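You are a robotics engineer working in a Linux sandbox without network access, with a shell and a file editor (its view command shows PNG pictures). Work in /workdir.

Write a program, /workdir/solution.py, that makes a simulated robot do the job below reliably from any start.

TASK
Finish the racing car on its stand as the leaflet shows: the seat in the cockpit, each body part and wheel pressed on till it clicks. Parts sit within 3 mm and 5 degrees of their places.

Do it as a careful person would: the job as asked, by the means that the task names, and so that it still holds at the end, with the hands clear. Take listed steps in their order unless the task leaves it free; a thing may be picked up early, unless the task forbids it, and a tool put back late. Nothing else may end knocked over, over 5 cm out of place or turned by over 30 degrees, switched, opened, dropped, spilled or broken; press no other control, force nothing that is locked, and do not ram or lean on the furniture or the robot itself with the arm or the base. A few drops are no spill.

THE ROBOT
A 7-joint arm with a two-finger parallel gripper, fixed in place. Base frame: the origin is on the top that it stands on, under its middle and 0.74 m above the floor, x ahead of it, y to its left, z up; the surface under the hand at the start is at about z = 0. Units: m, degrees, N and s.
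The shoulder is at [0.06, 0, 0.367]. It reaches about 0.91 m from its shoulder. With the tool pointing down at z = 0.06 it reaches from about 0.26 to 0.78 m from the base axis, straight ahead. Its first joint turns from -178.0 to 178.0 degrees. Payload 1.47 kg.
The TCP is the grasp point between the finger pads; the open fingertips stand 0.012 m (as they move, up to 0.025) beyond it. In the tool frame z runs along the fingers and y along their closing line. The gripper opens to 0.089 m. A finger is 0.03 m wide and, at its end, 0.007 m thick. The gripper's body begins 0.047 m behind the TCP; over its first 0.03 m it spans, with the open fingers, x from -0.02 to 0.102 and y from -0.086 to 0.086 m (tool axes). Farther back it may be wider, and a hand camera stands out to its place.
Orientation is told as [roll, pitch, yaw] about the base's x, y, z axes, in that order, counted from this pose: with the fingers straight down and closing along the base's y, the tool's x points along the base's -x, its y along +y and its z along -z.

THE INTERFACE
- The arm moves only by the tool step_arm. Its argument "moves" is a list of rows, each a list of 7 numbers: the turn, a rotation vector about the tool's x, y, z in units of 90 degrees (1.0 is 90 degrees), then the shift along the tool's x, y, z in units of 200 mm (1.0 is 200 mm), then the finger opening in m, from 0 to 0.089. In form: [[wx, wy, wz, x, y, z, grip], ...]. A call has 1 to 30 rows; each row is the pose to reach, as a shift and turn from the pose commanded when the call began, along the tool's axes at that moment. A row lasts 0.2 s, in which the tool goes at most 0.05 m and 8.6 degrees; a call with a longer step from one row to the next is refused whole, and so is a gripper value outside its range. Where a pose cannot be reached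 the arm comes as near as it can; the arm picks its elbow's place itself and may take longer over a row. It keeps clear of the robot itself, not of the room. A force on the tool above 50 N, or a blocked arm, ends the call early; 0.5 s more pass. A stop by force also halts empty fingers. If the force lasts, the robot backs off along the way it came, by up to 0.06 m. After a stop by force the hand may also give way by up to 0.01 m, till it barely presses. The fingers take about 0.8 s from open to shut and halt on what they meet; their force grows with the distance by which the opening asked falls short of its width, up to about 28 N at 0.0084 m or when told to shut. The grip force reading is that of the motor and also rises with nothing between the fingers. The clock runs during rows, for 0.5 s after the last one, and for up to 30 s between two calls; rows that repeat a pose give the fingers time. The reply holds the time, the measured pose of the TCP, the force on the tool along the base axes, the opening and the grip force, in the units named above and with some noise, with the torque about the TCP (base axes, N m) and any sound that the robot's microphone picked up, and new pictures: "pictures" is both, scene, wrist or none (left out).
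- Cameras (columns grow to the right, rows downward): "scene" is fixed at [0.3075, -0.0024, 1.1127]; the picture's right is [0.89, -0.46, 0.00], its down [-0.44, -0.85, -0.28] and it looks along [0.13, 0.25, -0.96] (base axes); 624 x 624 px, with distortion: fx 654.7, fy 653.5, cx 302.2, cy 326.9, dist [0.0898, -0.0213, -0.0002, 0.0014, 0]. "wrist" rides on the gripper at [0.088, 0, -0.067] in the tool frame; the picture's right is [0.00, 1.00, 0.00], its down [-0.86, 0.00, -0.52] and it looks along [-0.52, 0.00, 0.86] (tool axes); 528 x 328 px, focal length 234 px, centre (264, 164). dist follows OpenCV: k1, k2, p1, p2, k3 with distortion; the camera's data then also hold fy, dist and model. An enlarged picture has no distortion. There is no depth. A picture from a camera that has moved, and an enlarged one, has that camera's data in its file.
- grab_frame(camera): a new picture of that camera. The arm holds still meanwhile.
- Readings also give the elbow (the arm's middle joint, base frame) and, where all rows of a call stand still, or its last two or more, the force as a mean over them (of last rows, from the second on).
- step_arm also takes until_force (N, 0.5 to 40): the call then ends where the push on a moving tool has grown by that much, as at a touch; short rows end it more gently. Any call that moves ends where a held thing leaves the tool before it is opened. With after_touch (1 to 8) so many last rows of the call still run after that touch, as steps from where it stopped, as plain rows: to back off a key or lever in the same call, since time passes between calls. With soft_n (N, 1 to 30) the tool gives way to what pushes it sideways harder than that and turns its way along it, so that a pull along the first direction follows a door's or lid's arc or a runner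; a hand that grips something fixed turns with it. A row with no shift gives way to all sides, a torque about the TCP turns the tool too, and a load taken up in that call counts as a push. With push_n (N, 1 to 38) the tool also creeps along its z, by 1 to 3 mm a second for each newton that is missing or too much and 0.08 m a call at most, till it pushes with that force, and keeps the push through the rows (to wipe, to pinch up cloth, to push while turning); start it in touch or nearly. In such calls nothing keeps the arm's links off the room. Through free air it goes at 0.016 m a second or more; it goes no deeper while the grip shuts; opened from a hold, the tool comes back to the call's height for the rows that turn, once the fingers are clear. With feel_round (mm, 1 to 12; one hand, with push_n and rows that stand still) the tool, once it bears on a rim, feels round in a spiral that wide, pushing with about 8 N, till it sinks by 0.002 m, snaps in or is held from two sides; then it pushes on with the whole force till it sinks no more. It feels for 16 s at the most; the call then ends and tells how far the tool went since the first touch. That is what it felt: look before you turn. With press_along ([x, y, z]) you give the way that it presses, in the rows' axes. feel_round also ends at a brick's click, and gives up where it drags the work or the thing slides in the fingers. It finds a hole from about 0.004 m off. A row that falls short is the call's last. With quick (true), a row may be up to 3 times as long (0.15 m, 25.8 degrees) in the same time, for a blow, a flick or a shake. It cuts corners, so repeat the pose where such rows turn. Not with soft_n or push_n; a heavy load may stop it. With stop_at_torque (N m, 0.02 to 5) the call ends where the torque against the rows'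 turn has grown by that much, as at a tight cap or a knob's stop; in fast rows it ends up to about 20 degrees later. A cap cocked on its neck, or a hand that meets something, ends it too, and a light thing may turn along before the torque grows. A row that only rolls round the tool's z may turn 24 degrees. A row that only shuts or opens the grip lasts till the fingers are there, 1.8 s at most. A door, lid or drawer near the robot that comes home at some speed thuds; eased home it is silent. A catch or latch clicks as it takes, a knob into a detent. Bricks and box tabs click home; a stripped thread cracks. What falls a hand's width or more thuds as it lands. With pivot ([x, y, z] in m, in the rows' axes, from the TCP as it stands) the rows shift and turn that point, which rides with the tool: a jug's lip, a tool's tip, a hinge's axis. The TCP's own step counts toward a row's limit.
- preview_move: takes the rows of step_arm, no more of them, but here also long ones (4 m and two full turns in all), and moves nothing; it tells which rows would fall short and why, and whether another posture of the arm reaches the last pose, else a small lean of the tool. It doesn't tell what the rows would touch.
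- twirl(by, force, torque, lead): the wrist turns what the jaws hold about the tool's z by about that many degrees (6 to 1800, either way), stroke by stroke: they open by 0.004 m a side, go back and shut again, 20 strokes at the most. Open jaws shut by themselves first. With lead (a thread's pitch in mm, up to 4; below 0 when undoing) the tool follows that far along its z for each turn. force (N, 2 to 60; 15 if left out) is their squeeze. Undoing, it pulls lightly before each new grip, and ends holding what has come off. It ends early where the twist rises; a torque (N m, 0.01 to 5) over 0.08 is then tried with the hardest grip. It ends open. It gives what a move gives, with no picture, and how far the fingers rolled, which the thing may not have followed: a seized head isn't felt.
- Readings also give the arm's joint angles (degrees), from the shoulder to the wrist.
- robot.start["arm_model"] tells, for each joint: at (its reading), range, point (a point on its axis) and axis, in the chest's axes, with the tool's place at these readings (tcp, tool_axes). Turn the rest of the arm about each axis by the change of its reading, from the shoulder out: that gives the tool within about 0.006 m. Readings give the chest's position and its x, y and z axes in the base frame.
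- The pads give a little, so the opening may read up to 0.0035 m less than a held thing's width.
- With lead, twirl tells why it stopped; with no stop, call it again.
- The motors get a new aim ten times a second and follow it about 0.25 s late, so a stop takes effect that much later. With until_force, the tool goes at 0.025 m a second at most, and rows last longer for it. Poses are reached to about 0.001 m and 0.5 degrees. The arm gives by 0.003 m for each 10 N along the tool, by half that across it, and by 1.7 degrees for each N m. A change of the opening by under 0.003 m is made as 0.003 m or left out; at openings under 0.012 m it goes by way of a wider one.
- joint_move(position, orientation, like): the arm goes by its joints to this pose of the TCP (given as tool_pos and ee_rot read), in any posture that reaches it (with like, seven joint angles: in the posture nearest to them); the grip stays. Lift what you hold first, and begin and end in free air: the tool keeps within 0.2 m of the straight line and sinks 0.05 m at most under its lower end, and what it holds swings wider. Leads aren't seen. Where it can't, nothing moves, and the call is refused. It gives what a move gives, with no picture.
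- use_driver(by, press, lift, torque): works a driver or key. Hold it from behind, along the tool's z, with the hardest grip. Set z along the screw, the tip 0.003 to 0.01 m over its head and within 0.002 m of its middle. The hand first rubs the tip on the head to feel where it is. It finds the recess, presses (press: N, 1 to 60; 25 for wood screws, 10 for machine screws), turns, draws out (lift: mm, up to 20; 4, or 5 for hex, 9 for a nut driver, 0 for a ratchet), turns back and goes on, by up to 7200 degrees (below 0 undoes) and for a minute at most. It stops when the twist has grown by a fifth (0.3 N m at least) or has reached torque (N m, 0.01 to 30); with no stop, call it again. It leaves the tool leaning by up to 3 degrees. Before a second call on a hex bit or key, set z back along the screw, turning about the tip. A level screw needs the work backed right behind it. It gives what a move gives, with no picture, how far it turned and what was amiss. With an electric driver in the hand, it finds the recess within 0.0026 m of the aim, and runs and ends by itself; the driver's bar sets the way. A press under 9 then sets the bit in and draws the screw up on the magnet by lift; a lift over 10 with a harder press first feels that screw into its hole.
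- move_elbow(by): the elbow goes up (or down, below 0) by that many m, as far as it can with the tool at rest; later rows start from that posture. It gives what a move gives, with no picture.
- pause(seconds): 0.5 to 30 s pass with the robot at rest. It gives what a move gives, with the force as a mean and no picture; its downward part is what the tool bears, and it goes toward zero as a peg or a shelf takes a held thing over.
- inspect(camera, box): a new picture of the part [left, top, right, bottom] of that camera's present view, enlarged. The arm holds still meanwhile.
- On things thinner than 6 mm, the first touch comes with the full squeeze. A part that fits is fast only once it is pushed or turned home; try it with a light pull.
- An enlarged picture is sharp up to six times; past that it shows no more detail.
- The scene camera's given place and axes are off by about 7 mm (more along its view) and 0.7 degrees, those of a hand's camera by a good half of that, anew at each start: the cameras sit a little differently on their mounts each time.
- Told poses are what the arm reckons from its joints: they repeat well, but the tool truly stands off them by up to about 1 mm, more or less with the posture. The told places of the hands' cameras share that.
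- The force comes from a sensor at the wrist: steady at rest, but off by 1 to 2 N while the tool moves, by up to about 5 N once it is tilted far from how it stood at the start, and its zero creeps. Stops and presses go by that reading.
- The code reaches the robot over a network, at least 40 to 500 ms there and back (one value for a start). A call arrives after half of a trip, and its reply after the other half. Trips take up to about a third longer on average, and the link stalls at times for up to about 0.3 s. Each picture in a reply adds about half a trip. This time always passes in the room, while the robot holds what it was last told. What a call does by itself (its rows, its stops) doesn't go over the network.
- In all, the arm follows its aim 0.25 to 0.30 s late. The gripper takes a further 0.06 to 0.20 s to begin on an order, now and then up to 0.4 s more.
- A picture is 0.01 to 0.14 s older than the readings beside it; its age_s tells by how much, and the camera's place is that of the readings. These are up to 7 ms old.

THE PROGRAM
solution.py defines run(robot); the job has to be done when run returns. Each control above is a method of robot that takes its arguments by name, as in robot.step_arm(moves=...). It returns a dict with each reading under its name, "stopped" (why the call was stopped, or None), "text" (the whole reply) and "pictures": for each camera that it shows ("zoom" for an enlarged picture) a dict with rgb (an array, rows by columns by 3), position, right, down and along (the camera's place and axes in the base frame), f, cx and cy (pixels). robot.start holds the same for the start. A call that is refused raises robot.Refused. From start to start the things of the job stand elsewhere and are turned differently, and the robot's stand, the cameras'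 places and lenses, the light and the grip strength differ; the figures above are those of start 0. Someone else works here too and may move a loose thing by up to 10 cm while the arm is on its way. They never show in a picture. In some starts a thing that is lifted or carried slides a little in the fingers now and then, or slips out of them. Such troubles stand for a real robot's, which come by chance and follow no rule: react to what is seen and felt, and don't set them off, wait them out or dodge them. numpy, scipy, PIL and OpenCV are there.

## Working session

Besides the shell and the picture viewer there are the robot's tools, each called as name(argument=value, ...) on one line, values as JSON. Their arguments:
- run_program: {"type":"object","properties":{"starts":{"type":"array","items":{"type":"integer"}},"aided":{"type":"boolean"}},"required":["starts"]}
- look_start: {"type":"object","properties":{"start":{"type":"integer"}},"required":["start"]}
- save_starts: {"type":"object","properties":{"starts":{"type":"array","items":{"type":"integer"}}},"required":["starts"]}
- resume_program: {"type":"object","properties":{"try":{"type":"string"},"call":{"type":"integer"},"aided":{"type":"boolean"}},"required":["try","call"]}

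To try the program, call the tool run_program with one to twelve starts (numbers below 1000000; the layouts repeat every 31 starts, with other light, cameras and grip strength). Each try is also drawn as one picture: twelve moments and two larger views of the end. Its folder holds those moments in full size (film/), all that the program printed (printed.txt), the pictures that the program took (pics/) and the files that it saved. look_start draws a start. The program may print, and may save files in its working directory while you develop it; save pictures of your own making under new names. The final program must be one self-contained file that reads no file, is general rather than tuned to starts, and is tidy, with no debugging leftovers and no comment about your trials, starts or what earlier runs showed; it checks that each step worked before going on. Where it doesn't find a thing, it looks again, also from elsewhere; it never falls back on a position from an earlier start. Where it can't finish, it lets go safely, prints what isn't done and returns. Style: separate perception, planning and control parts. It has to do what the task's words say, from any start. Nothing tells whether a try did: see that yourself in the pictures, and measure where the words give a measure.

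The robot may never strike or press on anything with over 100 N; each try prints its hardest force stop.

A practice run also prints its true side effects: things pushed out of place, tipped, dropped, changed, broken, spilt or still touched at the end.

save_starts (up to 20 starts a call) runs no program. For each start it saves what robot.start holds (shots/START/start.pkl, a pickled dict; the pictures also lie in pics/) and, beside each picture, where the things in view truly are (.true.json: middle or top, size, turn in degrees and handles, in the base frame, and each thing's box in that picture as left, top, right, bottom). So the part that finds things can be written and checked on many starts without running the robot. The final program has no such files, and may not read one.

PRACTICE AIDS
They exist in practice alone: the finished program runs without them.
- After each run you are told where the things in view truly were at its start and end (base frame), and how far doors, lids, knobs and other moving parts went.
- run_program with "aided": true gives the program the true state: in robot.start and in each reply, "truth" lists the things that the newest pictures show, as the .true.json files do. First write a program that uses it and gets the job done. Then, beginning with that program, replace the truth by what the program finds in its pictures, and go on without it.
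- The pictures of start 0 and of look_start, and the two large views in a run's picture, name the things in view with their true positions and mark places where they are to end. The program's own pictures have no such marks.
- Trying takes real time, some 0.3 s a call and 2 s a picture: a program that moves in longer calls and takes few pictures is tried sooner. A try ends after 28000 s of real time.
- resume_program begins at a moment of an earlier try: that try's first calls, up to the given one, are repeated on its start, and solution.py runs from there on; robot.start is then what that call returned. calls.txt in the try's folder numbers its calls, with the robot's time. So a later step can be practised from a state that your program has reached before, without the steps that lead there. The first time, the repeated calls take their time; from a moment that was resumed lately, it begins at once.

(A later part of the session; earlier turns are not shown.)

```bash
cd /workdir; cat src/55_grips.py src/60_arm.py
```

```text
# ======================================================================
# Planning: the leaflet's steps, and how to take hold of each part
# ======================================================================

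# Where a part belongs on the car; from there, the shifts to where the push begins, away from its neighbours, and
# to where the hand looks.
Place = namedtuple("Place", "title part pose entry aside hover")


def place(title, part, position, entry, aside=(0, 0, 0), angle=0):
    position, entry, aside = np.array([position, entry, aside]) * MM
    hover = entry * (1 + 5 * MM / np.linalg.norm(entry)) + aside
    return Place(title, part, shift(position) @ turn(EZ, angle), entry, aside, hover)


STEPS = [
    place("seat", "seat", (0, -15.6, 38.0), (0, 0, 20.5)),
    place("right side pod", "right pod", (28.8, 17.6, 34.2), (0, 0, 9), aside=(4, 0, 0)),
    place("left side pod", "left pod", (-28.8, 17.6, 34.2), (0, 0, 9), aside=(-4, 0, 0)),
    place("engine cowl", "cowl", (0, 56.8, 50.1), (0, 0, 9), aside=(0, 3, 0)),
    place("front aerofoil", "aerofoil", (0, -131.8, 33.5), (0, 0, 9)),
    place("nose cone", "nose", (0, -89.7, 50.1), (0, 0, 9), aside=(0, -3, 0)),
    place("tail spoiler", "spoiler", (0, 126.9, 50.2), (0, 0, 9)),
    place("right front wheel", "front wheel", (50.7, FRONT_AXLE, AXLE_HEIGHT), (15, 0, 0)),
    place("left front wheel", "front wheel", (-50.7, FRONT_AXLE, AXLE_HEIGHT), (-15, 0, 0), angle=180),
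    place("right rear wheel", "rear wheel", (49.9, REAR_AXLE, AXLE_HEIGHT), (15, 0, 0)),
    place("left rear wheel", "rear wheel", (-49.9, REAR_AXLE, AXLE_HEIGHT), (-15, 0, 0), angle=180),
]
# The seat goes in tipped, is righted about this point on its leading edge, and then has to sink so far at the least.
SEAT_CORNER, SEAT_TIP, SEAT_SINKS = np.array([9.9, -15.85, 2]) * MM, np.radians([6.0, 10.0, 0.0]), 13.5 * MM

# The fingertips close along the axis, at the point or up to the bite beyond it, and stay over the floor (all in
# mm). Only a firm pinch serves to press the part on; the others fetch it to where a firm one can be had.
Pinch = namedtuple("Pinch", "point axis width bite floor slides firm")


def firm(point, axis, width, bite, floor=1.5, slides=(0,)):
    return Pinch(point, axis, width, bite, floor, slides, True)


def light(point, axis, width, bite, slides=(0, -9, 9, -14, 14)):
    return Pinch(point, axis, width, bite, 1.5, slides, False)


def from_either_side(point, axis, width, bite):
    return [light(spot, axis, width, bite) for spot in [point] + mirrored([point])]


def pod_pinches(side):
    return [firm((6 * side, 0, 6), EY, 56.8, 2), light((-5 * side, 0, 6), EY, 56.8, 4),
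            light((0, -8, 13), EX, 25.4, 9), light((0, -24, 13), EX, 25.4, 9), light((-2 * side, 16, 10), EX, 23, 8),
            light((0, -14, 11.5), EZ, 23, 8)]


DIAMETERS = [turn(EX, spin)[:3, 1] for spin in range(0, 180, 30)]
WHEEL_PINCHES = ([firm((3.5, 0, 0), axis, 41.8, 8, slides=(0, -3, 3, -9, 9)) for axis in DIAMETERS]
                 + [light((-7, 0, 0), axis, 41.8, 10) for axis in DIAMETERS[::2]])
PINCHES = {
    "seat": [firm((0, 10, 29.5), EX, 19.8, 7, floor=22.5, slides=(0, -6, 6)),
             light((0, 9, 24), EX, 19.8, 12), light((0, 5, 10), EX, 19.8, 7),
             light((0, 8.5, 29), EY, 14.5, 6, slides=(0, -3, 3)),
             light((0, 0, 5), EY, 31.7, 6, slides=(0, -9, 9)), light((0, 12, 17.85), EZ, 35.7, 6, slides=(0, -9, 9))],
    "right pod": pod_pinches(1),
    "left pod": pod_pinches(-1),
    "cowl": [firm((0, -20, 19), EX, 29.3, 10, floor=6), light((0, -40, 20), EX, 29.3, 12),
             light((0, 5, 14), EX, 27.5, 10), light((0, 30, 9), EX, 22.5, 7), light((0, -34, 17.6), EZ, 35.2, 8)],
    "aerofoil": [firm((0, 1.35, 8.5), EY, 22.9, 4, floor=4.5), light((0, 1.35, 9.5), EY, 22.9, 5),
                 *from_either_side((51, 0, 5), EY, 28.6, 3.5), light((0, -5, 6.5), EZ, 13, 3)],
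    "nose": [firm((0, 14, 9), EX, 25.2, 7), light((0, 10, 11.5), EX, 25, 9), light((0, 38, 10), EX, 27, 8),
             light((0, -14, 9), EX, 22, 7), light((0, -34, 6), EX, 19, 4), light((0, 28, 8.8), EZ, 17.7, 7)],
    "spoiler": [firm((0, 0, 25), EX, 56.5, 11), light((0, 0, 31), EX, 56.5, 16), light((0, 0, 18), EX, 56.5, 10),
                *from_either_side((27, 0, 30), EY, 26.7, 10), *from_either_side((27, 3, 20.3), EZ, 40.6, 10)],
    "front wheel": WHEEL_PINCHES,
    "rear wheel": WHEEL_PINCHES,
}
TILTS, LEANS, SKEWS = (0, -12, 12, -24, 24, -36, 36, -48, 48), (0, -9, 9, -18, 18, -27, 27), (-20, 20, -40, 40)
PAD_HALF_WIDTH, FINGER_THICKNESS = 16 * MM, 7 * MM
APPROACH, LIFT, CLEAR, RELEASE = 0.085, 0.09, 1.2 * MM, 6 * MM
DETOUR, NO_GAIN = 12.0, 30.0

# The fingers have to straddle the span. Where they lean or are set askew, the part swivels into line as they shut.
Grip = namedtuple("Grip", "cost kind key tool span width swivel firm")
Pick = namedtuple("Pick", "grip opening draw")
# How a held part is put down: the tool's pose, how the part then lies, and how far (mm) it has to fall for that.
Stance = namedtuple("Stance", "cost tool rest fall")


def inward_at(where, car):
    return car[:3, :3] @ -where.entry / np.linalg.norm(where.entry)


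def grips_on(part, skews):
    """Ways to close the fingers on a part as it lies, the best first."""
    grips, wheel, upright = [], is_wheel(part), is_upright(part) and lies_flat(part)
    for (number, pinch), skew in itertools.product(enumerate(PINCHES[part.name]), skews):
        point = carry(part.pose, np.array(pinch.point) * MM)
        axis, width = (turn(EZ, skew) @ part.pose)[:3, :3] @ pinch.axis, pinch.width * MM
        straddle = (width + 2 * PAD_HALF_WIDTH * abs(math.sin(math.radians(skew)))) / math.cos(math.radians(skew))
        if abs(axis[2]) > 0.75 or (pinch.firm and not (upright or wheel)) or (skew and (pinch.firm or straddle > 0.06)):
            continue
        for side, tilt, lean in itertools.product((1, -1), TILTS, LEANS):
            across = np.cross(EZ, side * axis) / np.linalg.norm(axis[:2])
            frame = pose(np.column_stack([across, side * axis, np.cross(across, side * axis)]), point)
            frame = frame @ turn(EX, lean) @ turn(EY, tilt)
            swivel = shift(point) @ turn_onto(side * part.pose[:3, :3] @ pinch.axis, frame[:3, 1]) @ shift(-point)
            droop = PAD_HALF_WIDTH * abs(frame[2, 0]) + (straddle / 2 + 4 * MM + FINGER_THICKNESS) * abs(frame[2, 1])
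            for slide in pinch.slides:
                height = frame[2, 3] + slide * MM * frame[2, 0] - droop - pinch.floor * MM
                bite = min(pinch.bite * MM, height / -frame[2, 2])
                if bite >= 0:
                    cost = ((not pinch.firm) + 0.6 * (tilt / 12) ** 2 + (0.3 if wheel and upright else 2) * (lean / 9) ** 2
                            + 20 * upright * axis[2] ** 2 + (slide / 9) ** 4 + (skew / 20) ** 2
                            + 2 * (1 - bite / (pinch.bite * MM)))
                    grips.append(Grip(cost, (part.name, number, side), (part.name, *part.middle.round(2), number, side, tilt, lean, slide, skew),
                                      frame @ shift(slide * MM, 0, bite - fingertip(width)), straddle, width, swivel,
                                      pinch.firm and (wheel or lean == 0)))
    return sorted(grips, key=lambda grip: grip.cost)


def in_hand(part, tool):
    """The part as a body in the tool's axes."""
    load = part.at(inverse(tool) @ part.pose)
    return spun_towards(load, -EZ) if is_wheel(part) else load


def squared(load):
    """A held part with flat sides, turned so that these lie flush with the pads."""
    side = load.pose[:3, 0]
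    return load.at(shift(load.middle) @ turn_onto(side, np.sign(side[1]) * EY) @ shift(-load.middle) @ load.pose)


def retreat_from(tool):
    """The shift that takes the open hand off a part on the table; a leaning hand goes level, lest it tip the part back."""
    back = -tool[:3, 2]
    return 0.05 * (back if back[2] > 0.87 else unit(back * [1, 1, 0]))


def awkwardness(part):
    """A cost for getting a part upright: less where a quarter turn about the line between the pads does that."""
    if is_upright(part):
        return 0.0
    hinge, degrees = hinge_between(part.pose[2, :3], EZ)
    return 20.0 if degrees < 110 and any(abs(hinge @ pinch.axis) > 0.9 for pinch in PINCHES[part.name]) else 50.0


def stances(load, width, spare=0.0):
    """Ways to put a held part down, the best first: flat on one of its sides, or on an edge from which it falls there."""
    (downs, ends, falls, margins), rests = tumbles(load.name), resting(load.name)
    seen = downs @ load.pose[:3, :3].T
    table = (np.concatenate(load.points) @ seen.T).max(0)
    lows = np.array([table - (points @ seen.T).max(0) for points in hand(np.eye(4), width + RELEASE).points])
    leans = np.degrees(np.arccos(seen[:, 2].clip(-1, 1)))
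    costs = np.array([awkwardness(rest) for rest in rests])[ends]
    costs += 0.6 * falls + 0.15 * (leans / 12) ** 2 + np.abs(seen[:, 1]) * np.where(falls > 0, 30, 4)
    costs += (falls > 0) * (1 + 12 * np.exp((10 - margins) / 7))
    groups = [np.flatnonzero(high_enough(lows - spare * (leans > 30)) & (ends == end) & (leans < most))
              for end in range(len(rests)) for most in (50, 65, 78, 88)]
    found = []
    for best in {group[costs[group].argmin()] for group in groups if len(group)}:
        rest = rests[ends[best]]
        poised = on_table(rest.at(rest.pose @ turn_onto(downs[best], downs[ends[best]])))
        found.append(Stance(costs[best], poised.pose @ inverse(load.pose), rest, falls[best]))
    return sorted(found, key=lambda stance: stance.cost)


def touches_on(part):
    """Poses in which the shut fingertips rest on top of a part, those near its middle and upright first."""
    points = carry(part.pose, np.unique([pinch.point for pinch in PINCHES[part.name]], axis=0) * MM)[:, :2]
    points = sorted(points, key=lambda point: math.dist(point, part.middle[:2]))
    slants = [(0, 0)] + [slant for most in (15, 30) for slant in ((0, most), (0, -most), (most, 0), (-most, 0))]
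    for (tilt, lean), point, angle in itertools.product(slants, points, range(0, 360, 45)):
        tool = (shift(*point, part.high[2] + 0.012) @ turn(EZ, heading(part.pose) + angle) @ POINTING_DOWN
                @ turn(EX, lean) @ turn(EY, tilt) @ shift(0, 0, -fingertip(0)))
        for _ in range(6):
            tool = shift(0, 0, -hand(tool, 0).gap([part], 0.05)) @ tool
        if over_table(tool, 0):
            yield tool


def draws_into_open(part, things):
    """Level shifts by which a part would slide to where it is easier to get at, the best first."""
    def ease(body):
        return body.gap(things, 0.03) - 0.3 * max(abs(math.dist(body.middle[:2], SHOULDER[:2]) - 0.45), 0.15)

    found, least = [], min(part.gap(things, CLEAR), CLEAR) - MM
    for angle in range(0, 360, 20):
        for draw in np.outer(np.arange(0.005, 0.1, 0.005), turn(EZ, angle)[:3, 0]):
            moved = part.at(shift(draw) @ part.pose)
            if moved.gap(things, least) < least:
                break
            found.append((ease(moved) - ease(part) - 0.1 * np.linalg.norm(draw), draw))
    found.sort(key=lambda entry: -entry[0])
    return [draw for gain, draw in found[:25] if gain > 0.6 * found[0][0] and np.linalg.norm(draw) > 0.012]


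class Planner:
    """Chooses grips and spots that the arm reaches and where nothing is in the way."""

    def __init__(self, start):
        self.joints = Joints(start)
        self.failed, self.tried = set(), Counter()

    def strain(self, *tools):
        """A cost for tool poses that are awkward for the arm; infinite for those out of its reach."""
        cost = 0.0
        for tool in tools:
            angles = self.joints.solve(tool)
            if angles is None:
                return math.inf
            cost = max(cost, (abs(angles[6]) - 125) / 20, (45 - angles[3]) / 10, (abs(angles[4]) - 40) / 20,
                       (8 - angles[5]) / 4)
        return cost

    def mounting_cost(self, load, width, where, car, obstacles):
        """What it costs to bring a part, held so, to its place and to let go there; infinite if that can't be done."""
        home = car.pose @ where.pose @ inverse(load.pose)
        if home[2, 2] > -0.6 or not over_table(home, width + RELEASE):
            return math.inf
        hover = shift(car.pose[:3, :3] @ where.hover) @ home
        poses = [home, hover] + [shift(0, 0, rise) @ tool for tool in (home, hover) for rise in (0.02, 0.05)]
        gap = room(poses, width + RELEASE, None, [car] + obstacles, 3 * MM)
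        return self.strain(home, shift(0, 0, LIFT) @ hover) + (3 * MM - gap) / MM if gap > 0.5 * MM else math.inf

    def onward_cost(self, part, grip, where, car, obstacles):
        """What it costs to go on from a grip: to the car, or else by way of the table."""
        load = in_hand(part, grip.tool)
        cost = self.mounting_cost(load, grip.width, where, car, obstacles) if grip.firm else math.inf
        if cost < DETOUR:
            return cost
        if is_upright(part):
            return DETOUR
        return DETOUR + min([stance.cost + NO_GAIN * (awkwardness(stance.rest) >= awkwardness(part))
                             for stance in stances(load, grip.width, 2 * MM)], default=math.inf)

    def way_out(self, part, grip, obstacles):
        """The level shift after which the gripped part can go straight up; None if there is none."""
        column = Body(part.name, [Solid(solid.stuff, np.r_[points, points + LIFT * EZ] / MM)
                                  for solid, points in zip(part.solids, part.points)])
        wanted = min(CLEAR, part.gap(obstacles, 3 * CLEAR) - (0.3 if lies_flat(part) else 2) * MM)
        load, ways = part.at(inverse(grip.tool) @ part.pose), [turn(EZ, angle)[:3, 0] for angle in range(0, 360, 20)]

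        def goes_up(draw, spare):
            rises = [shift(draw + rise * EZ) @ grip.tool for rise in (0.015, 0.03, 0.05, 0.07, LIFT)]
            return (column.at(shift(draw)).gap(obstacles, spare) >= spare
                    and room(rises, grip.width, None, obstacles, CLEAR) >= CLEAR and self.strain(rises[0]) < math.inf)

        if goes_up(np.zeros(3), wanted):
            return np.zeros(3)
        for length in np.arange(0.005, 0.1, 0.005):
            ways = [way for way in ways if room([shift(way * length + 2 * MM * EZ) @ grip.tool], grip.width, load,
                                                obstacles, wanted) >= wanted]
            for way in ways:
                if goes_up(way * length, 4 * MM):
                    return way * length + 2 * MM * EZ
        return None

    def clear_rise(self, tool, load, opening, obstacles):
        """How far a gripped part has to go up till it and the hand have room to be carried off."""
        rises = np.arange(WHEEL_LIFT, LIFT, 0.01)
        return next((rise for rise in rises if room([shift(0, 0, rise) @ tool], opening, load, obstacles, 0.014) >= 0.014), LIFT)

    def entry_for(self, part, grip, obstacles):
        """The opening with which the hand gets to a grip and what that costs; None if it doesn't."""
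        if room([grip.tool], grip.span, None, obstacles, CLEAR) < CLEAR:
            return None
        poses = [grip.tool @ shift(0, 0, -back) for back in (0, 0.02, 0.04, 0.06, APPROACH)]
        for penalty, spare in ((0, 14 * MM), (0.5, 10 * MM), (1.5, 6.5 * MM)):
            opening = grip.span + spare
            gap = room(poses, opening, None, obstacles, 4 * MM)
            if gap > CLEAR and over_table(grip.tool, opening) and room(poses[:2], opening, None, [part], 0.5 * MM) >= 0.5 * MM:
                return opening, penalty + (4 * MM - gap) / MM
        return None

    def best_of(self, grips, part, where, car, obstacles, present=None, detour=math.inf):
        """The cheapest of these ways to take a part for its place, or None. One near the present pose is preferred."""
        best, best_cost, things = None, math.inf, [car] + obstacles
        for grip in grips:
            cost = grip.cost + 2 * self.tried[grip.kind] + (present is not None and apart(present, grip.tool)[1] > 10)
            if cost + (0 if grip.firm else DETOUR) >= best_cost or grip.key in self.failed:
                continue
            entry = self.entry_for(part, grip, things)
            if entry is None:
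                continue
            cost += entry[1] + self.strain(grip.tool, grip.tool @ shift(0, 0, -APPROACH))
            gripped = part.at(grip.swivel @ part.pose)
            onward = self.onward_cost(gripped, grip, where, car, obstacles) if cost < best_cost else math.inf
            if cost + onward < best_cost and onward < detour and gripped.gap(things, 0) >= part.gap(things, 0):
                draw = self.way_out(gripped, grip, things)
                if draw is not None:
                    best, best_cost = Pick(grip, entry[0], draw), cost + onward
        return best

    def pick(self, part, where, car, obstacles, present=None):
        """The best way to take a part for its place, with the fingers askew only if nothing else will do; or None."""
        return (self.best_of(grips_on(part, [0]), part, where, car, obstacles, present)
                or self.best_of(grips_on(part, SKEWS), part, where, car, obstacles, present))

    def leads_on(self, part, where, car, obstacles):
        """Whether a part that lay so could be taken: straight to the car if it is upright, else to a better stance."""
        grips = [grip for grip in grips_on(part, [0]) if grip.firm or not is_upright(part)][:300]
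        return self.best_of(grips, part, where, car, obstacles, detour=DETOUR + awkwardness(part)) is not None

    def first_to_take(self, part, where, car, obstacles):
        """The part itself, or else a loose neighbour without which it could be taken."""
        near = [other for other in obstacles if other.name in SHAPES and part.gap([other], 0.05) < 0.05]
        if near and not self.pick(part, where, car, obstacles):
            for other in sorted(near, key=lambda other: part.gap([other], 0.05)):
                if self.pick(part, where, car, [body for body in obstacles if body is not other]):
                    return other
        return part

    def drags(self, part, things):
        """For a part that can't be gripped: poses of the shut hand on top of it, each with a shift that draws it out."""
        draws = draws_into_open(part, things)
        for tool in touches_on(part):
            if room([tool @ shift(0, 0, -back) for back in (0, 0.02, 0.04, 0.06)], 0, None, things, 3 * MM) < 3 * MM:
                continue
            for draw in draws:
                poses = line(tool, shift(draw) @ tool, 0.01)
                if room(poses, 0, None, things, 3 * MM) >= 3 * MM:
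                    if self.strain(tool, poses[-1]) < 3:
                        yield tool, draw
                    break

    def moved_to(self, spots, stance, width, things):
        """The stance at each of the spots where there is room for it and the arm gets to it, the easy ones first."""
        for (spare, ease), spot, angle in itertools.product(((0.04, 1), (0.015, 3)), spots, (0, 180, 90, -90, 45, -45, 135, -135)):
            there, spare = spot @ turn(EZ, angle), spare + 0.04 * (stance.fall > 2)
            tool, rest = there @ stance.tool, stance.rest.at(there @ stance.rest.pose)
            poses = [tool, shift(retreat_from(tool)) @ tool]
            if (rest.gap(things, spare) >= spare and room(poses, width + RELEASE, None, things, 0.01) >= 0.01
                    and self.strain(*poses) < ease):
                yield stance._replace(tool=tool, rest=rest)

    def spare_spots(self, load, width, where, car, obstacles, near):
        """Stances for a held part on free table, each unlike those before; first those from which it can be taken on."""
        grid = itertools.product(np.arange(-0.3, 0.31, 0.03), np.arange(-0.3, 0.07, 0.03), [0])
        points = [point for point in carry(car.pose, list(grid)) * [1, 1, 0] if math.dist(point[:2], SHOULDER[:2]) > 0.3]
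        points.sort(key=lambda point: math.dist(point, near) + 2 * abs(math.dist(point[:2], SHOULDER[:2]) - 0.45))
        spots, offered = [shift(point) @ turn(EZ, heading(car.pose @ where.pose)) for point in points], []
        for choosy, stance in itertools.product((True, False), stances(load, width)[:6]):
            for moved in itertools.islice(self.moved_to(spots, stance, width, [car] + obstacles), 10):
                if (not any(agree(moved.tool, other, 0.2, 30) for other in offered)
                        and (not choosy or self.leads_on(moved.rest, where, car, obstacles))):
                    offered.append(moved.tool)
                    yield moved


# ======================================================================
# Control: the arm
# ======================================================================

class Trouble(Exception):
    """A move or a check that did not come out as planned."""


class NoWay(Trouble):
    """A move that can't be made, and so wasn't begun."""


class Arm:
    """Moves the tool through poses in the base frame, and keeps track of the pose last commanded."""

    def __init__(self, robot):
        self.robot = robot
        self.grip, self.squeezing, self.clicks = FULL_OPENING, False, 0
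        self.read(robot.start)

    def read(self, reply, aim=None):
        self.tool = tool_pose(reply["tool_pos"], reply["ee_rot"])
        self.joints = np.array(reply["joint angles"], float)
        self.opening = reply["gripper_width"]
        self.stopped = bool(reply["stopped"]) or "out of reach" in reply["text"]
        self.dropped = "left the tool" in (reply["stopped"] or "")
        self.clicks += any(line.startswith("heard") and ("snap" in line or "click" in line)
                           for line in reply["text"].splitlines())
        self.aim = self.tool if aim is None or self.stopped else aim

    def polar(self):
        """The present polar pose, its twist counted as the last joint stands."""
        spot = to_polar(self.aim)
        joint = self.joints[6] + 180
        spot[3] = joint + wrap(spot[3] - joint)
        return spot

    def wrist_flipped(self):
        return self.joints[5] < 0 or abs(self.joints[4]) > 115

    def rows(self, poses):
        rows, last = [], np.zeros(3)
        for goal in poses:
            step = inverse(self.aim) @ goal
            vector = rotation_vector(step)
            if vector @ last < -1:
                vector *= 1 - 2 * math.pi / np.linalg.norm(vector)
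            rows.append([*(vector / (math.pi / 2)).tolist(), *(step[:3, 3] / 0.2).tolist(), float(self.grip)])
            last = vector
        return rows

    def step(self, poses, **options):
        try:
            self.read(self.robot.step_arm(moves=self.rows(poses), **options), poses[-1])
        except self.robot.Refused as refusal:
            raise Trouble(f"a move was refused ({refusal})") from None
        if self.dropped and self.squeezing:
            raise Trouble("it slipped out of the fingers")

    def settle(self):
        """Gives the arm time to catch up, then counts on from where it stands if it still is off its aim."""
        while not agree(self.aim, self.tool, 1.5 * MM, 1.0):
            off = apart(self.aim, self.tool)[0]
            self.step([self.aim] * 2)
            if apart(self.aim, self.tool)[0] > off - MM:
                break
        if not agree(self.aim, self.tool, 1.5 * MM, 1.0):
            self.aim = self.tool

    def follow(self, poses, **options):
        """Runs through the poses; tells whether it came to their end."""
        for first in range(0, len(poses), 24):
            self.step(poses[first:first + 24], **options)
            if self.stopped:
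                return False
        self.settle()
        return not poses or agree(poses[-1], self.tool, 6 * MM, 2.5)

    def go(self, goal, speed=0.1, **options):
        return self.follow(line(self.aim, goal, 0.2 * speed), **options)

    def go_by(self, offset, speed=0.1, **options):
        return self.go(shift(offset) @ self.aim, speed, **options)

    def push(self, direction, force, reach=0.03):
        """Creeps along a direction till the tool meets that force and lets up; tells whether it met it."""
        self.step([shift(direction * reach * k / 30) @ self.aim for k in range(1, 31)], until_force=force)
        return self.stopped

    def feel(self, direction, width):
        """Feels round in a spiral so many mm wide while pushing lightly, till what is held sinks in."""
        self.step([self.aim] * 30, push_n=9.0, feel_round=width, press_along=(self.aim[:3, :3].T @ direction).tolist())
        self.aim = self.tool

    def wipe(self, offset, force):
        """Moves level by an offset while bearing down with that force."""
        self.step(line(self.aim, shift(offset) @ self.aim, 4 * MM), push_n=force, press_along=(-self.aim[2, :3]).tolist())
        self.aim = self.tool

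    def set_grip(self, opening):
        self.grip, self.squeezing = min(opening, FULL_OPENING), False
        self.step([self.aim] * 2)

    def squeeze(self, width):
        """Grips with the full force; tells whether something that wide is between the fingers.

        They are not told to shut, for their tips would then swing down onto the table if they missed."""
        self.set_grip(width - 14 * MM if width > 26 * MM else 0.0)
        self.step([self.aim] * 3)
        self.squeezing = True
        return -6 * MM < self.opening - width < 3 * MM

    def swing(self, goal, angles):
        """Goes to a pose by the joints, into the posture nearest to the angles; tells whether it could."""
        try:
            self.read(self.robot.joint_move(position=goal[:3, 3].tolist(), orientation=tool_angles(goal).tolist(),
                                            like=angles.tolist()), goal)
        except self.robot.Refused:
            return False
        self.settle()
        return not self.stopped

    def raise_elbow(self):
        with contextlib.suppress(self.robot.Refused):
            self.read(self.robot.move_elbow(by=0.3), self.aim)

    def can_follow(self, poses):
        some = poses[::-1][::len(poses) // 30 + 1][::-1]
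        try:
            return not some or "fall short" not in self.robot.preview_move(moves=self.rows(some))["text"]
        except self.robot.Refused:
            return False
```

```bash
cd /workdir; cat src/70_job.py; cat dev/hooks.py
```

```text
# ======================================================================
# Control: the job
# ======================================================================

ATTEMPTS = 12
WIDE_VIEW = 0.07
GRAZE, LIGHT_TOUCH, TOUCH, PRESS_FORCES = 2.2, 3.5, 6.0, (26.0, 32.0, 38.0)
# The part in the tool's axes, its width between the fingers, and how often it may still be tried on with this grip.
Held = namedtuple("Held", "load width tries")


class Builder:
    def __init__(self, robot):
        self.arm = Arm(robot)
        self.eyes = Lookout(robot, self.arm)
        self.planner = Planner(robot.start)
        self.held = self.last_spot = None
        self.misses = 0

    # ---- getting about

    def way_to(self, spot):
        arm, eyes = self.arm, self.eyes
        things = eyes.obstacles() + ([eyes.car] if eyes.car else [])
        poses = route(arm.polar(), spot, arm.opening, self.held and self.held.load, things)
        if poses is None:
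            raise NoWay("there is no way there")
        return poses

    def travel(self, goal):
        """Takes the hand over everything to a pose in free air, mending the arm's posture where that is amiss."""
        arm = self.arm
        if self.planner.joints.solve(goal) is None:
            raise NoWay("that is out of reach")
        for mend in (self.straighten_elbow, self.reset_posture, None):
            poses = self.way_to(to_polar(goal))
            if arm.can_follow(poses) and not (mend and arm.wrist_flipped()):
                break
            if mend is None:
                raise NoWay("the arm can't go that way")
            mend()
        if not arm.follow(poses):
            raise Trouble("the arm was stopped on its way")
        self.straighten_elbow()

    def has_drifted(self):
        """Whether the joints stand far from the posture that the planner counts on."""
        angles = self.planner.joints.solve(self.arm.aim)
        return self.arm.wrist_flipped() or (angles is not None and np.abs(angles - self.arm.joints).max() > 20)

    def straighten_elbow(self):
        if self.has_drifted():
            self.arm.raise_elbow()

    def reset_posture(self):
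        """Lifts the hand high and there swings the joints back to the usual posture."""
        arm, (azimuth, _, _, twist, _, _) = self.arm, self.arm.polar()
        if self.has_drifted():
            arm.follow(self.way_to(np.array([azimuth, 0.4, 0.35, twist, 0, 0])))
            usual = from_polar(azimuth, 0.4, 0.35, np.clip(twist % 360, 90, 270))
            if arm.tool[2, 3] > 0.3:
                arm.swing(usual, self.planner.joints.solve(usual))

    def lookout_pose(self, azimuth):
        return from_polar(np.clip(azimuth, -150, 150), 0.44, LOOKOUT_HEIGHT, 180, 0, -27)

    def looking_at(self, point, distance, twist):
        """An upright tool pose from which the camera has the point in the upper middle of its picture."""
        tool = pose(from_polar(bearing(point), 0, 0, twist)[:3, :3])
        return shift(point - carry(tool @ self.eyes.camera, [0, -0.1 * distance, distance])) @ tool

    # ---- getting to know the bench

    def find_car(self):
        eyes, ahead = self.eyes, bearing(self.arm.tool[:3, 3])
        eyes.car = find_chassis(eyes.first)
        if eyes.car:
            ahead = bearing(eyes.car.middle)
        first = self.lookout_pose(ahead)
        self.arm.swing(first, self.planner.joints.solve(first))
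        for offset in (0, 35, -35, -70, 70, 105, -105):
            self.travel(self.lookout_pose(ahead + offset))
            eyes.car = find_chassis(eyes.look())
            if eyes.car:
                return
        raise Trouble("the chassis is nowhere to be seen")

    def get_bearings(self):
        """Finds the car and the leaflet, and calibrates the camera on the chassis."""
        self.find_car()
        eyes, views = self.eyes, []
        for offset in (0, 25, -25, 45):
            self.travel(self.lookout_pose(bearing(eyes.car.middle) + offset))
            views.append(eyes.look())
            if offset == 0:
                whole = eyes.view_of(eyes.car)
            eyes.leaflet = find_leaflet(views, eyes.car)
            if eyes.leaflet and offset:
                break
        if eyes.leaflet is None:
            raise Trouble("the leaflet is nowhere to be seen")
        close, middle = [whole], carry(eyes.car.pose, [0, -0.02, 0.04])
        for twist in (100, 260, 140, 220):
            self.travel(self.looking_at(middle, 0.25, twist))
            close.append(eyes.look())
            if len(close) > 2 and eyes.calibrate(close):
                break
        else:
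            raise Trouble("the chassis doesn't show clearly enough")
        for view in views:
            view.camera = view.told @ eyes.mount
        eyes.leaflet = find_leaflet(views, eyes.car) or eyes.leaflet

    def viewpoints(self, point):
        """Three tool poses from which a spot on the table is seen from different sides."""
        tools = [self.lookout_pose(bearing(point))]
        for twist in (110, 250):
            spot = to_polar(self.looking_at(point * [1, 1, 0], 0.4, twist))
            tools.append(from_polar(spot[0], np.clip(spot[1], 0.3, 0.6), *spot[2:]))
        return tools

    def search(self):
        """Looks over the table, from one spot after another, till no part is missing."""
        eyes, near = self.eyes, self.last_spot
        tools = [] if near is None else list(np.roll(self.viewpoints(near), -self.misses, axis=0))
        tools += [self.lookout_pose(bearing(eyes.car.middle) + offset) for offset in (0, 35, -35, 65, -65)]
        for across, along in itertools.product((0, -0.25, 0.25), (-0.15, 0.02)):
            tools += self.viewpoints(carry(eyes.car.pose, [across, along, 0]))[1:]
        for tool in tools:
            if not eyes.missing():
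                return
            with contextlib.suppress(Trouble):
                self.travel(tool)
                self.arm.set_grip(FULL_OPENING)
                eyes.take_stock(eyes.look(), near)
        eyes.may_be_tipped.update(eyes.missing())

    # ---- taking a part

    def part_for(self, where):
        """The loose part for a place; of two wheels, the one on that side of the car."""
        parts = [body for body in self.eyes.loose if body.name == where.part]
        outward = (self.eyes.car.pose @ where.pose)[:3, 0]
        return max(parts, key=lambda body: body.middle @ outward, default=None)

    def plan_pick(self, part, present=None):
        eyes = self.eyes
        pick = self.planner.pick(part, eyes.place_of(part), eyes.car, eyes.obstacles(but=part), present)
        if pick is None:
            eyes.loose.remove(part)
            self.planner.failed.clear()
            self.last_spot, self.misses = part.middle, self.misses + 1
            self.draw_out(part)
            raise Trouble("no grip is to be had")
        return pick

    def draw_out(self, part):
        """Sets the shut fingertips on a part that lies hemmed in, and draws it over the table into the open."""
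        arm, eyes = self.arm, self.eyes
        for tool, draw in itertools.islice(self.planner.drags(part, [eyes.car] + eyes.obstacles()), 5):
            with contextlib.suppress(NoWay):
                self.travel(shift(0, 0, 0.1) @ tool)
                break
        else:
            return
        eyes.may_be_tipped.add(part.name)
        arm.set_grip(0.0)
        before = tool @ shift(0, 0, -0.06)
        if arm.go(before, 0.05, until_force=TOUCH) and arm.go(shift(0, 0, 6 * MM) @ tool, 0.025, until_force=TOUCH):
            if arm.push(-EZ, GRAZE, 0.012):
                arm.wipe(draw, LIGHT_TOUCH)
        arm.go(arm.aim @ shift(0, 0, -0.06), 0.05)

    def approach(self, part):
        """Brings the open hand over a part and looks again, till a grip is planned from right above it."""
        arm, eyes = self.arm, self.eyes
        pick = self.plan_pick(part)
        for _ in range(5):
            above = pick.grip.tool @ shift(0, 0, -APPROACH)
            roomy = room([above], WIDE_VIEW, None, [eyes.car] + eyes.obstacles(), 0.012) >= 0.012
            try:
                arm.set_grip(max(pick.opening, WIDE_VIEW * roomy))
                self.travel(above)
            except Trouble:
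                self.planner.failed.add(pick.grip.key)
                raise
            self.last_spot = part.middle
            seen = eyes.refine(part)
            eyes.take_stock(eyes.look(), self.last_spot, but=seen)
            part = seen or self.part_for(eyes.place_of(part))
            if part is None:
                self.planner.tried[pick.grip.kind] += 1
                raise Trouble("it has been moved")
            former, pick = pick, self.plan_pick(part, pick.grip.tool)
            if agree(arm.aim, pick.grip.tool @ shift(0, 0, -APPROACH), 0.015, 15):
                if arm.can_follow(line(arm.aim, pick.grip.tool)):
                    return part, pick
                self.planner.failed.add(pick.grip.key)
                pick = self.plan_pick(part)
            elif former.grip.key != pick.grip.key:
                self.planner.failed.add(former.grip.key)
        raise Trouble("there is no good approach")

    def close_on(self, part, pick):
        """Goes down round a part, shuts the fingers and looks how it sits in them."""
        arm, eyes, grip = self.arm, self.eyes, pick.grip
        above = grip.tool @ shift(0, 0, -APPROACH)
        self.planner.tried[grip.kind] += 1
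        arm.grip = pick.opening
        arm.follow(line(arm.aim, above) + [above] * 2 + line(above, grip.tool @ shift(0, 0, -0.04), 0.02))
        seen = eyes.refine(part)
        if seen is None or seen.off(part) > 5.5 * MM:
            arm.go(above)
            raise Trouble("it has been moved")
        arm.go_by((seen.middle - part.middle) * [0.7, 0.7, 0] + 0.02 * grip.tool[:3, 2], 0.05, until_force=TOUCH)
        if arm.go(arm.aim @ shift(0, 0, 0.02), 0.025, until_force=TOUCH) and arm.squeeze(grip.width):
            eyes.loose.remove(seen)
            gripped = seen.at(grip.swivel @ seen.pose)
            load = in_hand(gripped, arm.tool)
            self.held = Held(eyes.load_taken(load) or load, grip.width, 2 * grip.firm)
            return
        self.planner.failed.add(grip.key)
        eyes.may_be_tipped.add(part.name)
        arm.set_grip(max(pick.opening, arm.opening + RELEASE))
        arm.go(above)
        raise Trouble("the fingers missed it")

    def take(self, where):
        """Picks up the part for a place, or else the one that is in its way, and lifts it clear."""
        arm, eyes = self.arm, self.eyes
        if where.part in eyes.missing():
            self.search()
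        part = self.part_for(where)
        if part is None:
            self.misses += 2
            raise Trouble("it is nowhere to be seen")
        part, pick = self.approach(self.planner.first_to_take(part, where, eyes.car, eyes.obstacles(but=part)))
        self.close_on(part, pick)
        if pick.draw.any():
            arm.go_by(pick.draw * EZ, 0.02)
            if not arm.go_by(pick.draw * [1, 1, 0], 0.025, until_force=TOUCH):
                self.back_out(part, pick)
        rise = self.planner.clear_rise(arm.aim, self.held.load, arm.opening, [eyes.car] + eyes.obstacles())
        lifted = shift(rise * EZ) @ arm.aim
        if not any(arm.go(lifted, 0.025, until_force=TOUCH) for _ in range(2)):
            self.back_out(part, pick)

    def back_out(self, part, pick):
        """Returns a part that has caught on something to where it lay, for another grip."""
        arm, tool = self.arm, pick.grip.tool
        arm.go(shift(0, 0, tool[2, 3] + MM - arm.aim[2, 3]) @ arm.aim, 0.02, until_force=TOUCH)
        arm.go(tool, 0.02, until_force=TOUCH)
        self.let_go(-APPROACH * tool[:3, 2])
        self.planner.failed.add(pick.grip.key)
        self.eyes.loose.append(part)
        raise Trouble("it doesn't come up freely")

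    def check_load(self):
        """Looks how the part sits in the fingers now, and returns that view."""
        arm, eyes, load = self.arm, self.eyes, self.held.load
        view = eyes.view_of(load.at(arm.tool @ load.pose))
        seen = eyes.load_in(view, load)
        self.held = self.held._replace(load=seen or load)
        if seen is None or not agree(seen.pose, load.pose, 5 * MM, 4):
            self.held = self.held._replace(tries=0)
            raise Trouble("it has shifted in the fingers")
        return view

    # ---- putting a part down

    def let_go(self, *retreats):
        self.arm.set_grip(self.held.width + RELEASE)
        self.held, self.last_spot = None, self.arm.tool[:3, 3]
        for retreat in retreats:
            self.arm.go_by(retreat, 0.04)

    def lower(self):
        """Lowers the held part till it touches, and leaves it there; returns the tool's pose at the touch."""
        arm = self.arm
        for _ in range(10):
            if arm.push(-EZ, LIGHT_TOUCH):
                break
        touch = arm.aim
        arm.go_by(MM * EZ, 0.02)
        self.let_go(retreat_from(touch))
        return touch

    def set_down(self):
        """Puts the held part on the table, as nearly upright as the hand allows, where it can be gripped anew."""
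        arm, eyes, (load, width, _) = self.arm, self.eyes, self.held
        for stance in self.planner.spare_spots(load, width, eyes.place_of(load), eyes.car, eyes.obstacles(), arm.tool[:3, 3]):
            with contextlib.suppress(NoWay):
                self.travel(shift(0, 0, 0.015) @ stance.tool)
                break
        else:
            raise Trouble("there is no room to put it down")
        if not agree(self.lower(), stance.tool, 4 * MM, 5) or stance.fall:
            eyes.may_be_tipped.add(load.name)
        else:
            eyes.loose.append(stance.rest)

    # ---- mounting a part

    def holding_at(self, where, car, offset):
        return car @ shift(offset) @ where.pose @ inverse(self.held.load.pose)

    def line_up(self, where):
        """Brings the held part before its place; returns the car's pose as seen from there."""
        arm, eyes = self.arm, self.eyes
        outward = -inward_at(where, eyes.car.pose)
        self.travel(shift(0.015 * outward) @ self.holding_at(where, eyes.car.pose, where.hover))
        self.check_load()
        load, width, _ = self.held
        if self.planner.mounting_cost(load, width, where, eyes.car, eyes.obstacles()) >= DETOUR:
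            raise Trouble("it has turned in the fingers")
        if not arm.go(self.holding_at(where, eyes.car.pose, where.hover), 0.025, until_force=TOUCH):
            arm.go_by(0.02 * outward)
            raise Trouble("something is in the way")
        view = self.check_load()
        return eyes.car_seen_in(view, load.at(arm.tool @ self.held.load.pose)).pose

    def slip_on(self, where, car):
        """Slides the held part into its place as far as a light push takes it, feeling for the way if need be."""
        arm, inward, clicks = self.arm, inward_at(where, car), self.arm.clicks
        entry, home = self.holding_at(where, car, where.entry), self.holding_at(where, car, np.zeros(3))
        before = shift(-4 * MM * inward) @ entry
        arm.follow(line(arm.aim, before, 2 * MM) + line(before, entry, 2 * MM))
        for width in (0, 2, 4):
            if width:
                arm.feel(inward, width)
            arm.push(inward, TOUCH)
            if arm.clicks > clicks or (home - arm.tool)[:3, 3] @ inward < min(0.36 * np.linalg.norm(where.entry), 5 * MM):
                return
        arm.go_by(-0.02 * inward, 0.02)
        raise Trouble("it doesn't go on")

    def seat_in(self, where, car):
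        """Dips a front corner of the seat into the cockpit, feels for the walls there, rights the seat and lowers it."""
        arm, (across, along, up) = self.arm, car[:3, :3].T
        corner = squared(self.held.load).pose @ shift(SEAT_CORNER)
        home = car @ where.pose @ shift(SEAT_CORNER)

        def holding(spot, tip):
            return pose(home[:3, :3] @ rotation(tip * SEAT_TIP), spot) @ inverse(corner)

        arm.go(holding(home[:3, 3] + where.entry[2] * up + 3.5 * MM * (along - across), 1.0), 0.02)
        arm.push(-up, GRAZE, 0.01)
        dipped = (arm.tool @ corner)[:3, 3] @ up
        arm.go_by(MM * up)
        if all(arm.push(way, GRAZE, 0.01) for way in (across, -along) * 2):
            spot, play = (arm.tool @ corner)[:3, 3], 0.4 * MM * (along - across)
            arm.follow([holding(spot + (1 - tip) * play, tip) for tip in np.linspace(1, 0, 9)], until_force=TOUCH)
            for force in (LIGHT_TOUCH, TOUCH):
                arm.push(-up, force, 0.02)
                if dipped - (arm.tool @ corner)[:3, 3] @ up > SEAT_SINKS:
                    return
        arm.go_by(0.025 * up, 0.02)
        raise Trouble("it doesn't go in")

    def press(self, inward, clicks):
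        """Presses harder and harder till there have been more clicks than these; tells whether there have."""
        for force in PRESS_FORCES:
            if self.arm.clicks == clicks:
                self.arm.push(inward, force)
        return self.arm.clicks > clicks

    def press_bare(self, home, inward, clicks):
        """Presses with shut fingers on a part that is in its place but has not clicked; tells whether it does."""
        arm, before = self.arm, shift(-0.04 * inward) @ home
        arm.set_grip(0.0)
        arm.follow(line(arm.aim, shift(0, 0, 0.05) @ before) + line(shift(0, 0, 0.05) @ before, before, 0.01))
        arm.push(inward, TOUCH) or arm.push(inward, TOUCH)
        clicked = self.press(inward, clicks)
        arm.go_by(-0.015 * inward, 0.05)
        arm.go(shift(0, 0, 0.07) @ home)
        arm.set_grip(FULL_OPENING)
        return clicked

    def mount(self, where):
        """Puts the held part in its place, presses it on, lets go and looks whether it is there."""
        arm, eyes = self.arm, self.eyes
        self.held = self.held._replace(tries=self.held.tries - 1)
        car, clicks = self.line_up(where), arm.clicks
        needs_click = where.part != "seat"
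        (self.slip_on if needs_click else self.seat_in)(where, car)
        inward, home = inward_at(where, car), self.holding_at(where, car, np.zeros(3))
        clicked = needs_click and self.press(inward, clicks)
        self.let_go(car[:3, :3] @ where.aside / 2 + 3 * MM * EZ, 0.067 * EZ)
        arm.set_grip(FULL_OPENING)
        body, in_place = eyes.part_on_car(where)
        if needs_click and not clicked and body is not None:
            clicked = self.press_bare(home, inward, clicks)
            body, in_place = eyes.part_on_car(where)
        if clicked or (in_place and not needs_click):
            eyes.note_mounted(where)
            return
        eyes.may_be_tipped.add(where.part)
        eyes.loose += [body] if body is not None else []
        raise Trouble("it isn't home")

    # ---- the whole job

    def note_if_dropped(self):
        """Tries the grip, and gives the held part up as fallen if the fingers find nothing."""
        arm = self.arm
        with contextlib.suppress(Trouble):
            arm.squeeze(self.held.width)
        if arm.opening < arm.grip + 4 * MM:
            self.eyes.may_be_tipped.add(self.held.load.name)
            self.held, self.last_spot = None, arm.tool[:3, 3]

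    def finish(self, where):
        """Does one step of the leaflet; tells whether it is done."""
        eyes, self.misses = self.eyes, 0
        self.planner.tried.clear()
        for _ in range(ATTEMPTS):
            if self.misses > 4:
                break
            try:
                if self.held is None:
                    self.take(where)
                load, width, tries = self.held
                if (load.name == where.part and tries > 0
                        and self.planner.mounting_cost(load, width, where, eyes.car, eyes.obstacles()) < DETOUR):
                    self.mount(where)
                    return True
                self.set_down()
            except Trouble as trouble:
                print(f"{where.title}: {trouble}")
                if self.held is not None:
                    self.note_if_dropped()
        return False

    def stand_clear(self):
        """Puts down what the hand still holds, and lifts the hand away from everything."""
        arm = self.arm
        for free_hand in (self.set_down, self.lower):
            if self.held is not None:
                with contextlib.suppress(Trouble):
                    free_hand()
        spot = arm.polar()
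        with contextlib.suppress(Trouble):
            self.travel(from_polar(spot[0], np.clip(spot[1], 0.32, 0.42), max(spot[2], 0.28), np.clip(spot[3], 30, 330)))


def run(robot):
    builder = Builder(robot)
    try:
        builder.get_bearings()
        builder.search()
        builder.eyes.note_cradles()
        for where in STEPS:
            if not builder.finish(where):
                break
    except Trouble as trouble:
        print(f"Stopped: {trouble}")
    builder.stand_clear()
    left = [where.title for where in builder.eyes.to_do]
    print("Not done: " + ", ".join(left) if left else "Done: the car is finished")


# ---- development hooks
np.set_printoptions(precision=2,suppress=True,linewidth=200)
_B=[]; _N=[0]; _LOG=open('log.txt','w') if __name__!='lib' else None
def log(*a):
    print(*a,file=_LOG,flush=True)
def six(T): return np.r_[T[:3,3]*1000,np.degrees(rotation_vector(T))].round(2)
def _overlay(view,bodies,others,tag):
    im=view.rgb.astype(np.uint8).copy()
    for b in bodies:
        o=Outline(view,b.solids,inverse(view.camera)@b.pose,[(c.solids,inverse(view.camera)@c.pose) for c in list(bodies)+list(others)+[view.fingers] if c is not b],6)
        for p in o.pixels: cv2.circle(im,tuple(int(v*16) for v in p-0.5),12,(255,0,255),-1,8,4)
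    _N[0]+=1; cv2.putText(im,f'{_N[0]} {tag}',(4,14),0,0.45,(0,0,255)); cv2.imwrite(f'o{_N[0]:03d}.jpg',im[...,::-1]); return _N[0]
import pickle
_DUMP=open('fits.pkl','wb')
def _plain(b): return (b.name,[(s.stuff,s.points.astype(np.float32),s.plain) for s in b.solids] if b.name not in SHAPES else None,b.pose)
def _dump(who,view,bodies,others,*rest):
    pickle.dump((who,_N[0]+1,cv2.imencode('.jpg',view.rgb.astype(np.uint8),[cv2.IMWRITE_JPEG_QUALITY,98,cv2.IMWRITE_JPEG_SAMPLING_FACTOR,cv2.IMWRITE_JPEG_SAMPLING_FACTOR_444])[1].tobytes(),view.f,view.centre,view.told,view.camera,[_plain(b) for b in bodies if b],[_plain(b) for b in list(others)+[view.fingers]],rest),_DUMP); _DUMP.flush()
_fit=fit
def fit(body,views,others,spreads,reaches,frame=np.eye(4)):
    import sys
    b,s=_fit(body,views,others,spreads,reaches,frame); who=sys._getframe(1).f_code.co_name
    if who=='<genexpr>': return b,s
    if who=='fit_load':
        who='load_in'
        if spreads is SLID: return b,s
    if who in('refine','load_in','part_on_car'): _dump(who,views[0],[body,b],others,spreads,reaches,frame)
    if who not in('recognise','find_chassis'):
        h=pose(frame[:3,:3],body.middle); n=_overlay(views[0],[b],others,f'{who} {body.name} {s:.2f}') if who!='car_seen_in' else 0
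        log(f'   fit#{n} {who} {body.name} sup {s:.2f} moved',six(inverse(h)@b.pose@inverse(body.pose)@h))
    return b,s
_rec=recognise
def recognise(views,spot,width,resting,known):
    view=views[0]; b,sp=_rec(views,spot,width,resting,known); _dump('recognise',view,[b],known,spot,width,[_plain(r) for r in resting]); n=_overlay(view,[b] if b else [],known,f'recognise {b and b.name}')
    log(f'   rec#{n}',spot.round(3).tolist(),b and (b.name,b.pose[:3,3].round(4).tolist(),round(heading(b.pose),1),round(float(b.pose[2,2]),2),round(float(sp),2))); return b,sp
def _wrap(cls,name,after):
    f=getattr(cls,name)
    def g(self,*a,**k):
        try: r=f(self,*a,**k)
        except Trouble as t: log('  !',name,t); raise
        after(self,r,*a,**k); return r
    setattr(cls,name,g)
class _Count:
    def __init__(s,r): s._r=r; s.n=0; s.start=r.start; s.Refused=r.Refused; s.t=0
    def __getattr__(s,k):
        f=getattr(s._r,k)
        def g(**a):
            s.n+=1
            try: r=f(**a)
            except s.Refused as e: log('   refused',k,e); raise
            s.t=r.get('t',s.t); txt=s.txt=r['text']
            if k=='preview_move' and 'fall short' in txt: log('   preview',txt[:200])
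            if r.get('stopped') or any(w in txt for w in('heard',)) or a.get('until_force',0)>8 or 'push_n' in a:
                log(f'   call {s.n} {k}',{q:v for q,v in a.items() if q!='moves'},(r.get('stopped') or '').replace('the force on the tool changed by as much as was asked','FORCE').split('; the commanded')[0],'|',' / '.join(l for l in txt.split('\n') if not l.startswith(('joint','elbow','chest','ee_rot','t:','tool_pos','stopped','moment','finger'))))
            return r
        return g
_wrap(Lookout,'calibrate',lambda s,r,v: log('calibrate',r,six(s.mount),six(s.car.pose)))
_wrap(Planner,'pick',lambda s,r,part,*a,**k: k.get('direct') is not None or log('  pick',part.name,r and (r.grip.key[4:],round(r.opening,4),r.draw.round(3).tolist(),r.grip.firm)))
_wrap(Builder,'travel',lambda s,r,g: log(f'  travel -> {to_polar(g)} j {s.arm.joints.round().tolist()} call {_B[0].n}'))
_wrap(Builder,'finish',lambda s,r,w: log(f'== {w.title} {r} call {_B[0].n} t {_B[0].t}'))
_wrap(Lookout,'part_on_car',lambda s,r,w: log('  on car',r[1],r[0] and six(inverse(s.car.pose@w.pose)@r[0].pose)))
_wrap(Lookout,'refine',lambda s,r,p: log('  refine',p.name,r and six(r.pose)))
_wrap(Builder,'get_bearings',lambda s,r: log('leaflet centre',six(s.eyes.leaflet.pose@shift(0,0.0965,0))))
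_wrap(Lookout,'load_in',lambda s,r,v,l: r is l or log('  slid',r and six(r.pose@inverse(l.pose)),r and _overlay(v,[r.at(v.tool@r.pose)],s.known(),'slid')))
_wrap(Arm,'raise_elbow',lambda s,r: log('  elbow',s.joints.round().tolist(),six(inverse(s.aim)@s.tool),_B[0].txt.split('\n')[0][:100]))
_wrap(Arm,'push',lambda s,r,d,f,*a: log('  push',f,r,(s.tool[:3,3]*1000).round(1)))
_wrap(Arm,'feel',lambda s,r,d,f: log('  feel',f,(s.tool[:3,3]*1000).round(1)))
_wrap(Arm,'swing',lambda s,r,g,a: log('  swing',r,s.joints.round().tolist()))
_wrap(Builder,'set_down',lambda s,r: log('  set down'))
_wrap(Builder,'search',lambda s,r: log('  searched; missing',s.eyes.missing()))
_wrap(Lookout,'is_gone',lambda s,r,b,v: r and log('  forgot',b.name,_overlay(v,[b],[],'forgot')))
_fr=facing_right
def facing_right(wheel,view):
    r=_fr(wheel,view); eye = carry(inverse(wheel.pose), view.camera[:3, 3])
    hub = wheel.solids[-1].points * [np.sign(eye[0]), 1, 1]
    pixels = view.project(carry(wheel.pose, [hub * [1, k, k] for k in np.linspace(0.3, 0.9, 7)]))
    _, redness, blueness = np.moveaxis(view.sample(view.tints, pixels), -1, 0)
    log(f'   facing eye {eye[0]/np.linalg.norm(eye):.2f} gold {(redness - blueness > 0.2).mean():.2f} flipped',r is not wheel); return r

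_wrap(Arm,'follow',lambda s,r,poses,**k: r or s.stopped or log('  ~ follow short',six(inverse(poses[-1])@s.tool),_B[0].txt.replace('\n',' / ')))
_print=print
def print(*a,**k):
    if 'file' not in k: _print('>>',*a,file=_LOG,flush=True)
    if 'file' in k or ':' in str(a[0]): _print(*a,**k)
_run=run
def run(robot):
    _B.append(_Count(robot)); _run(_B[0])
_wrap(Arm,'wipe',lambda s,r,o,f: log('  wipe',(o*1000).round(1),f,six(s.tool)))
```

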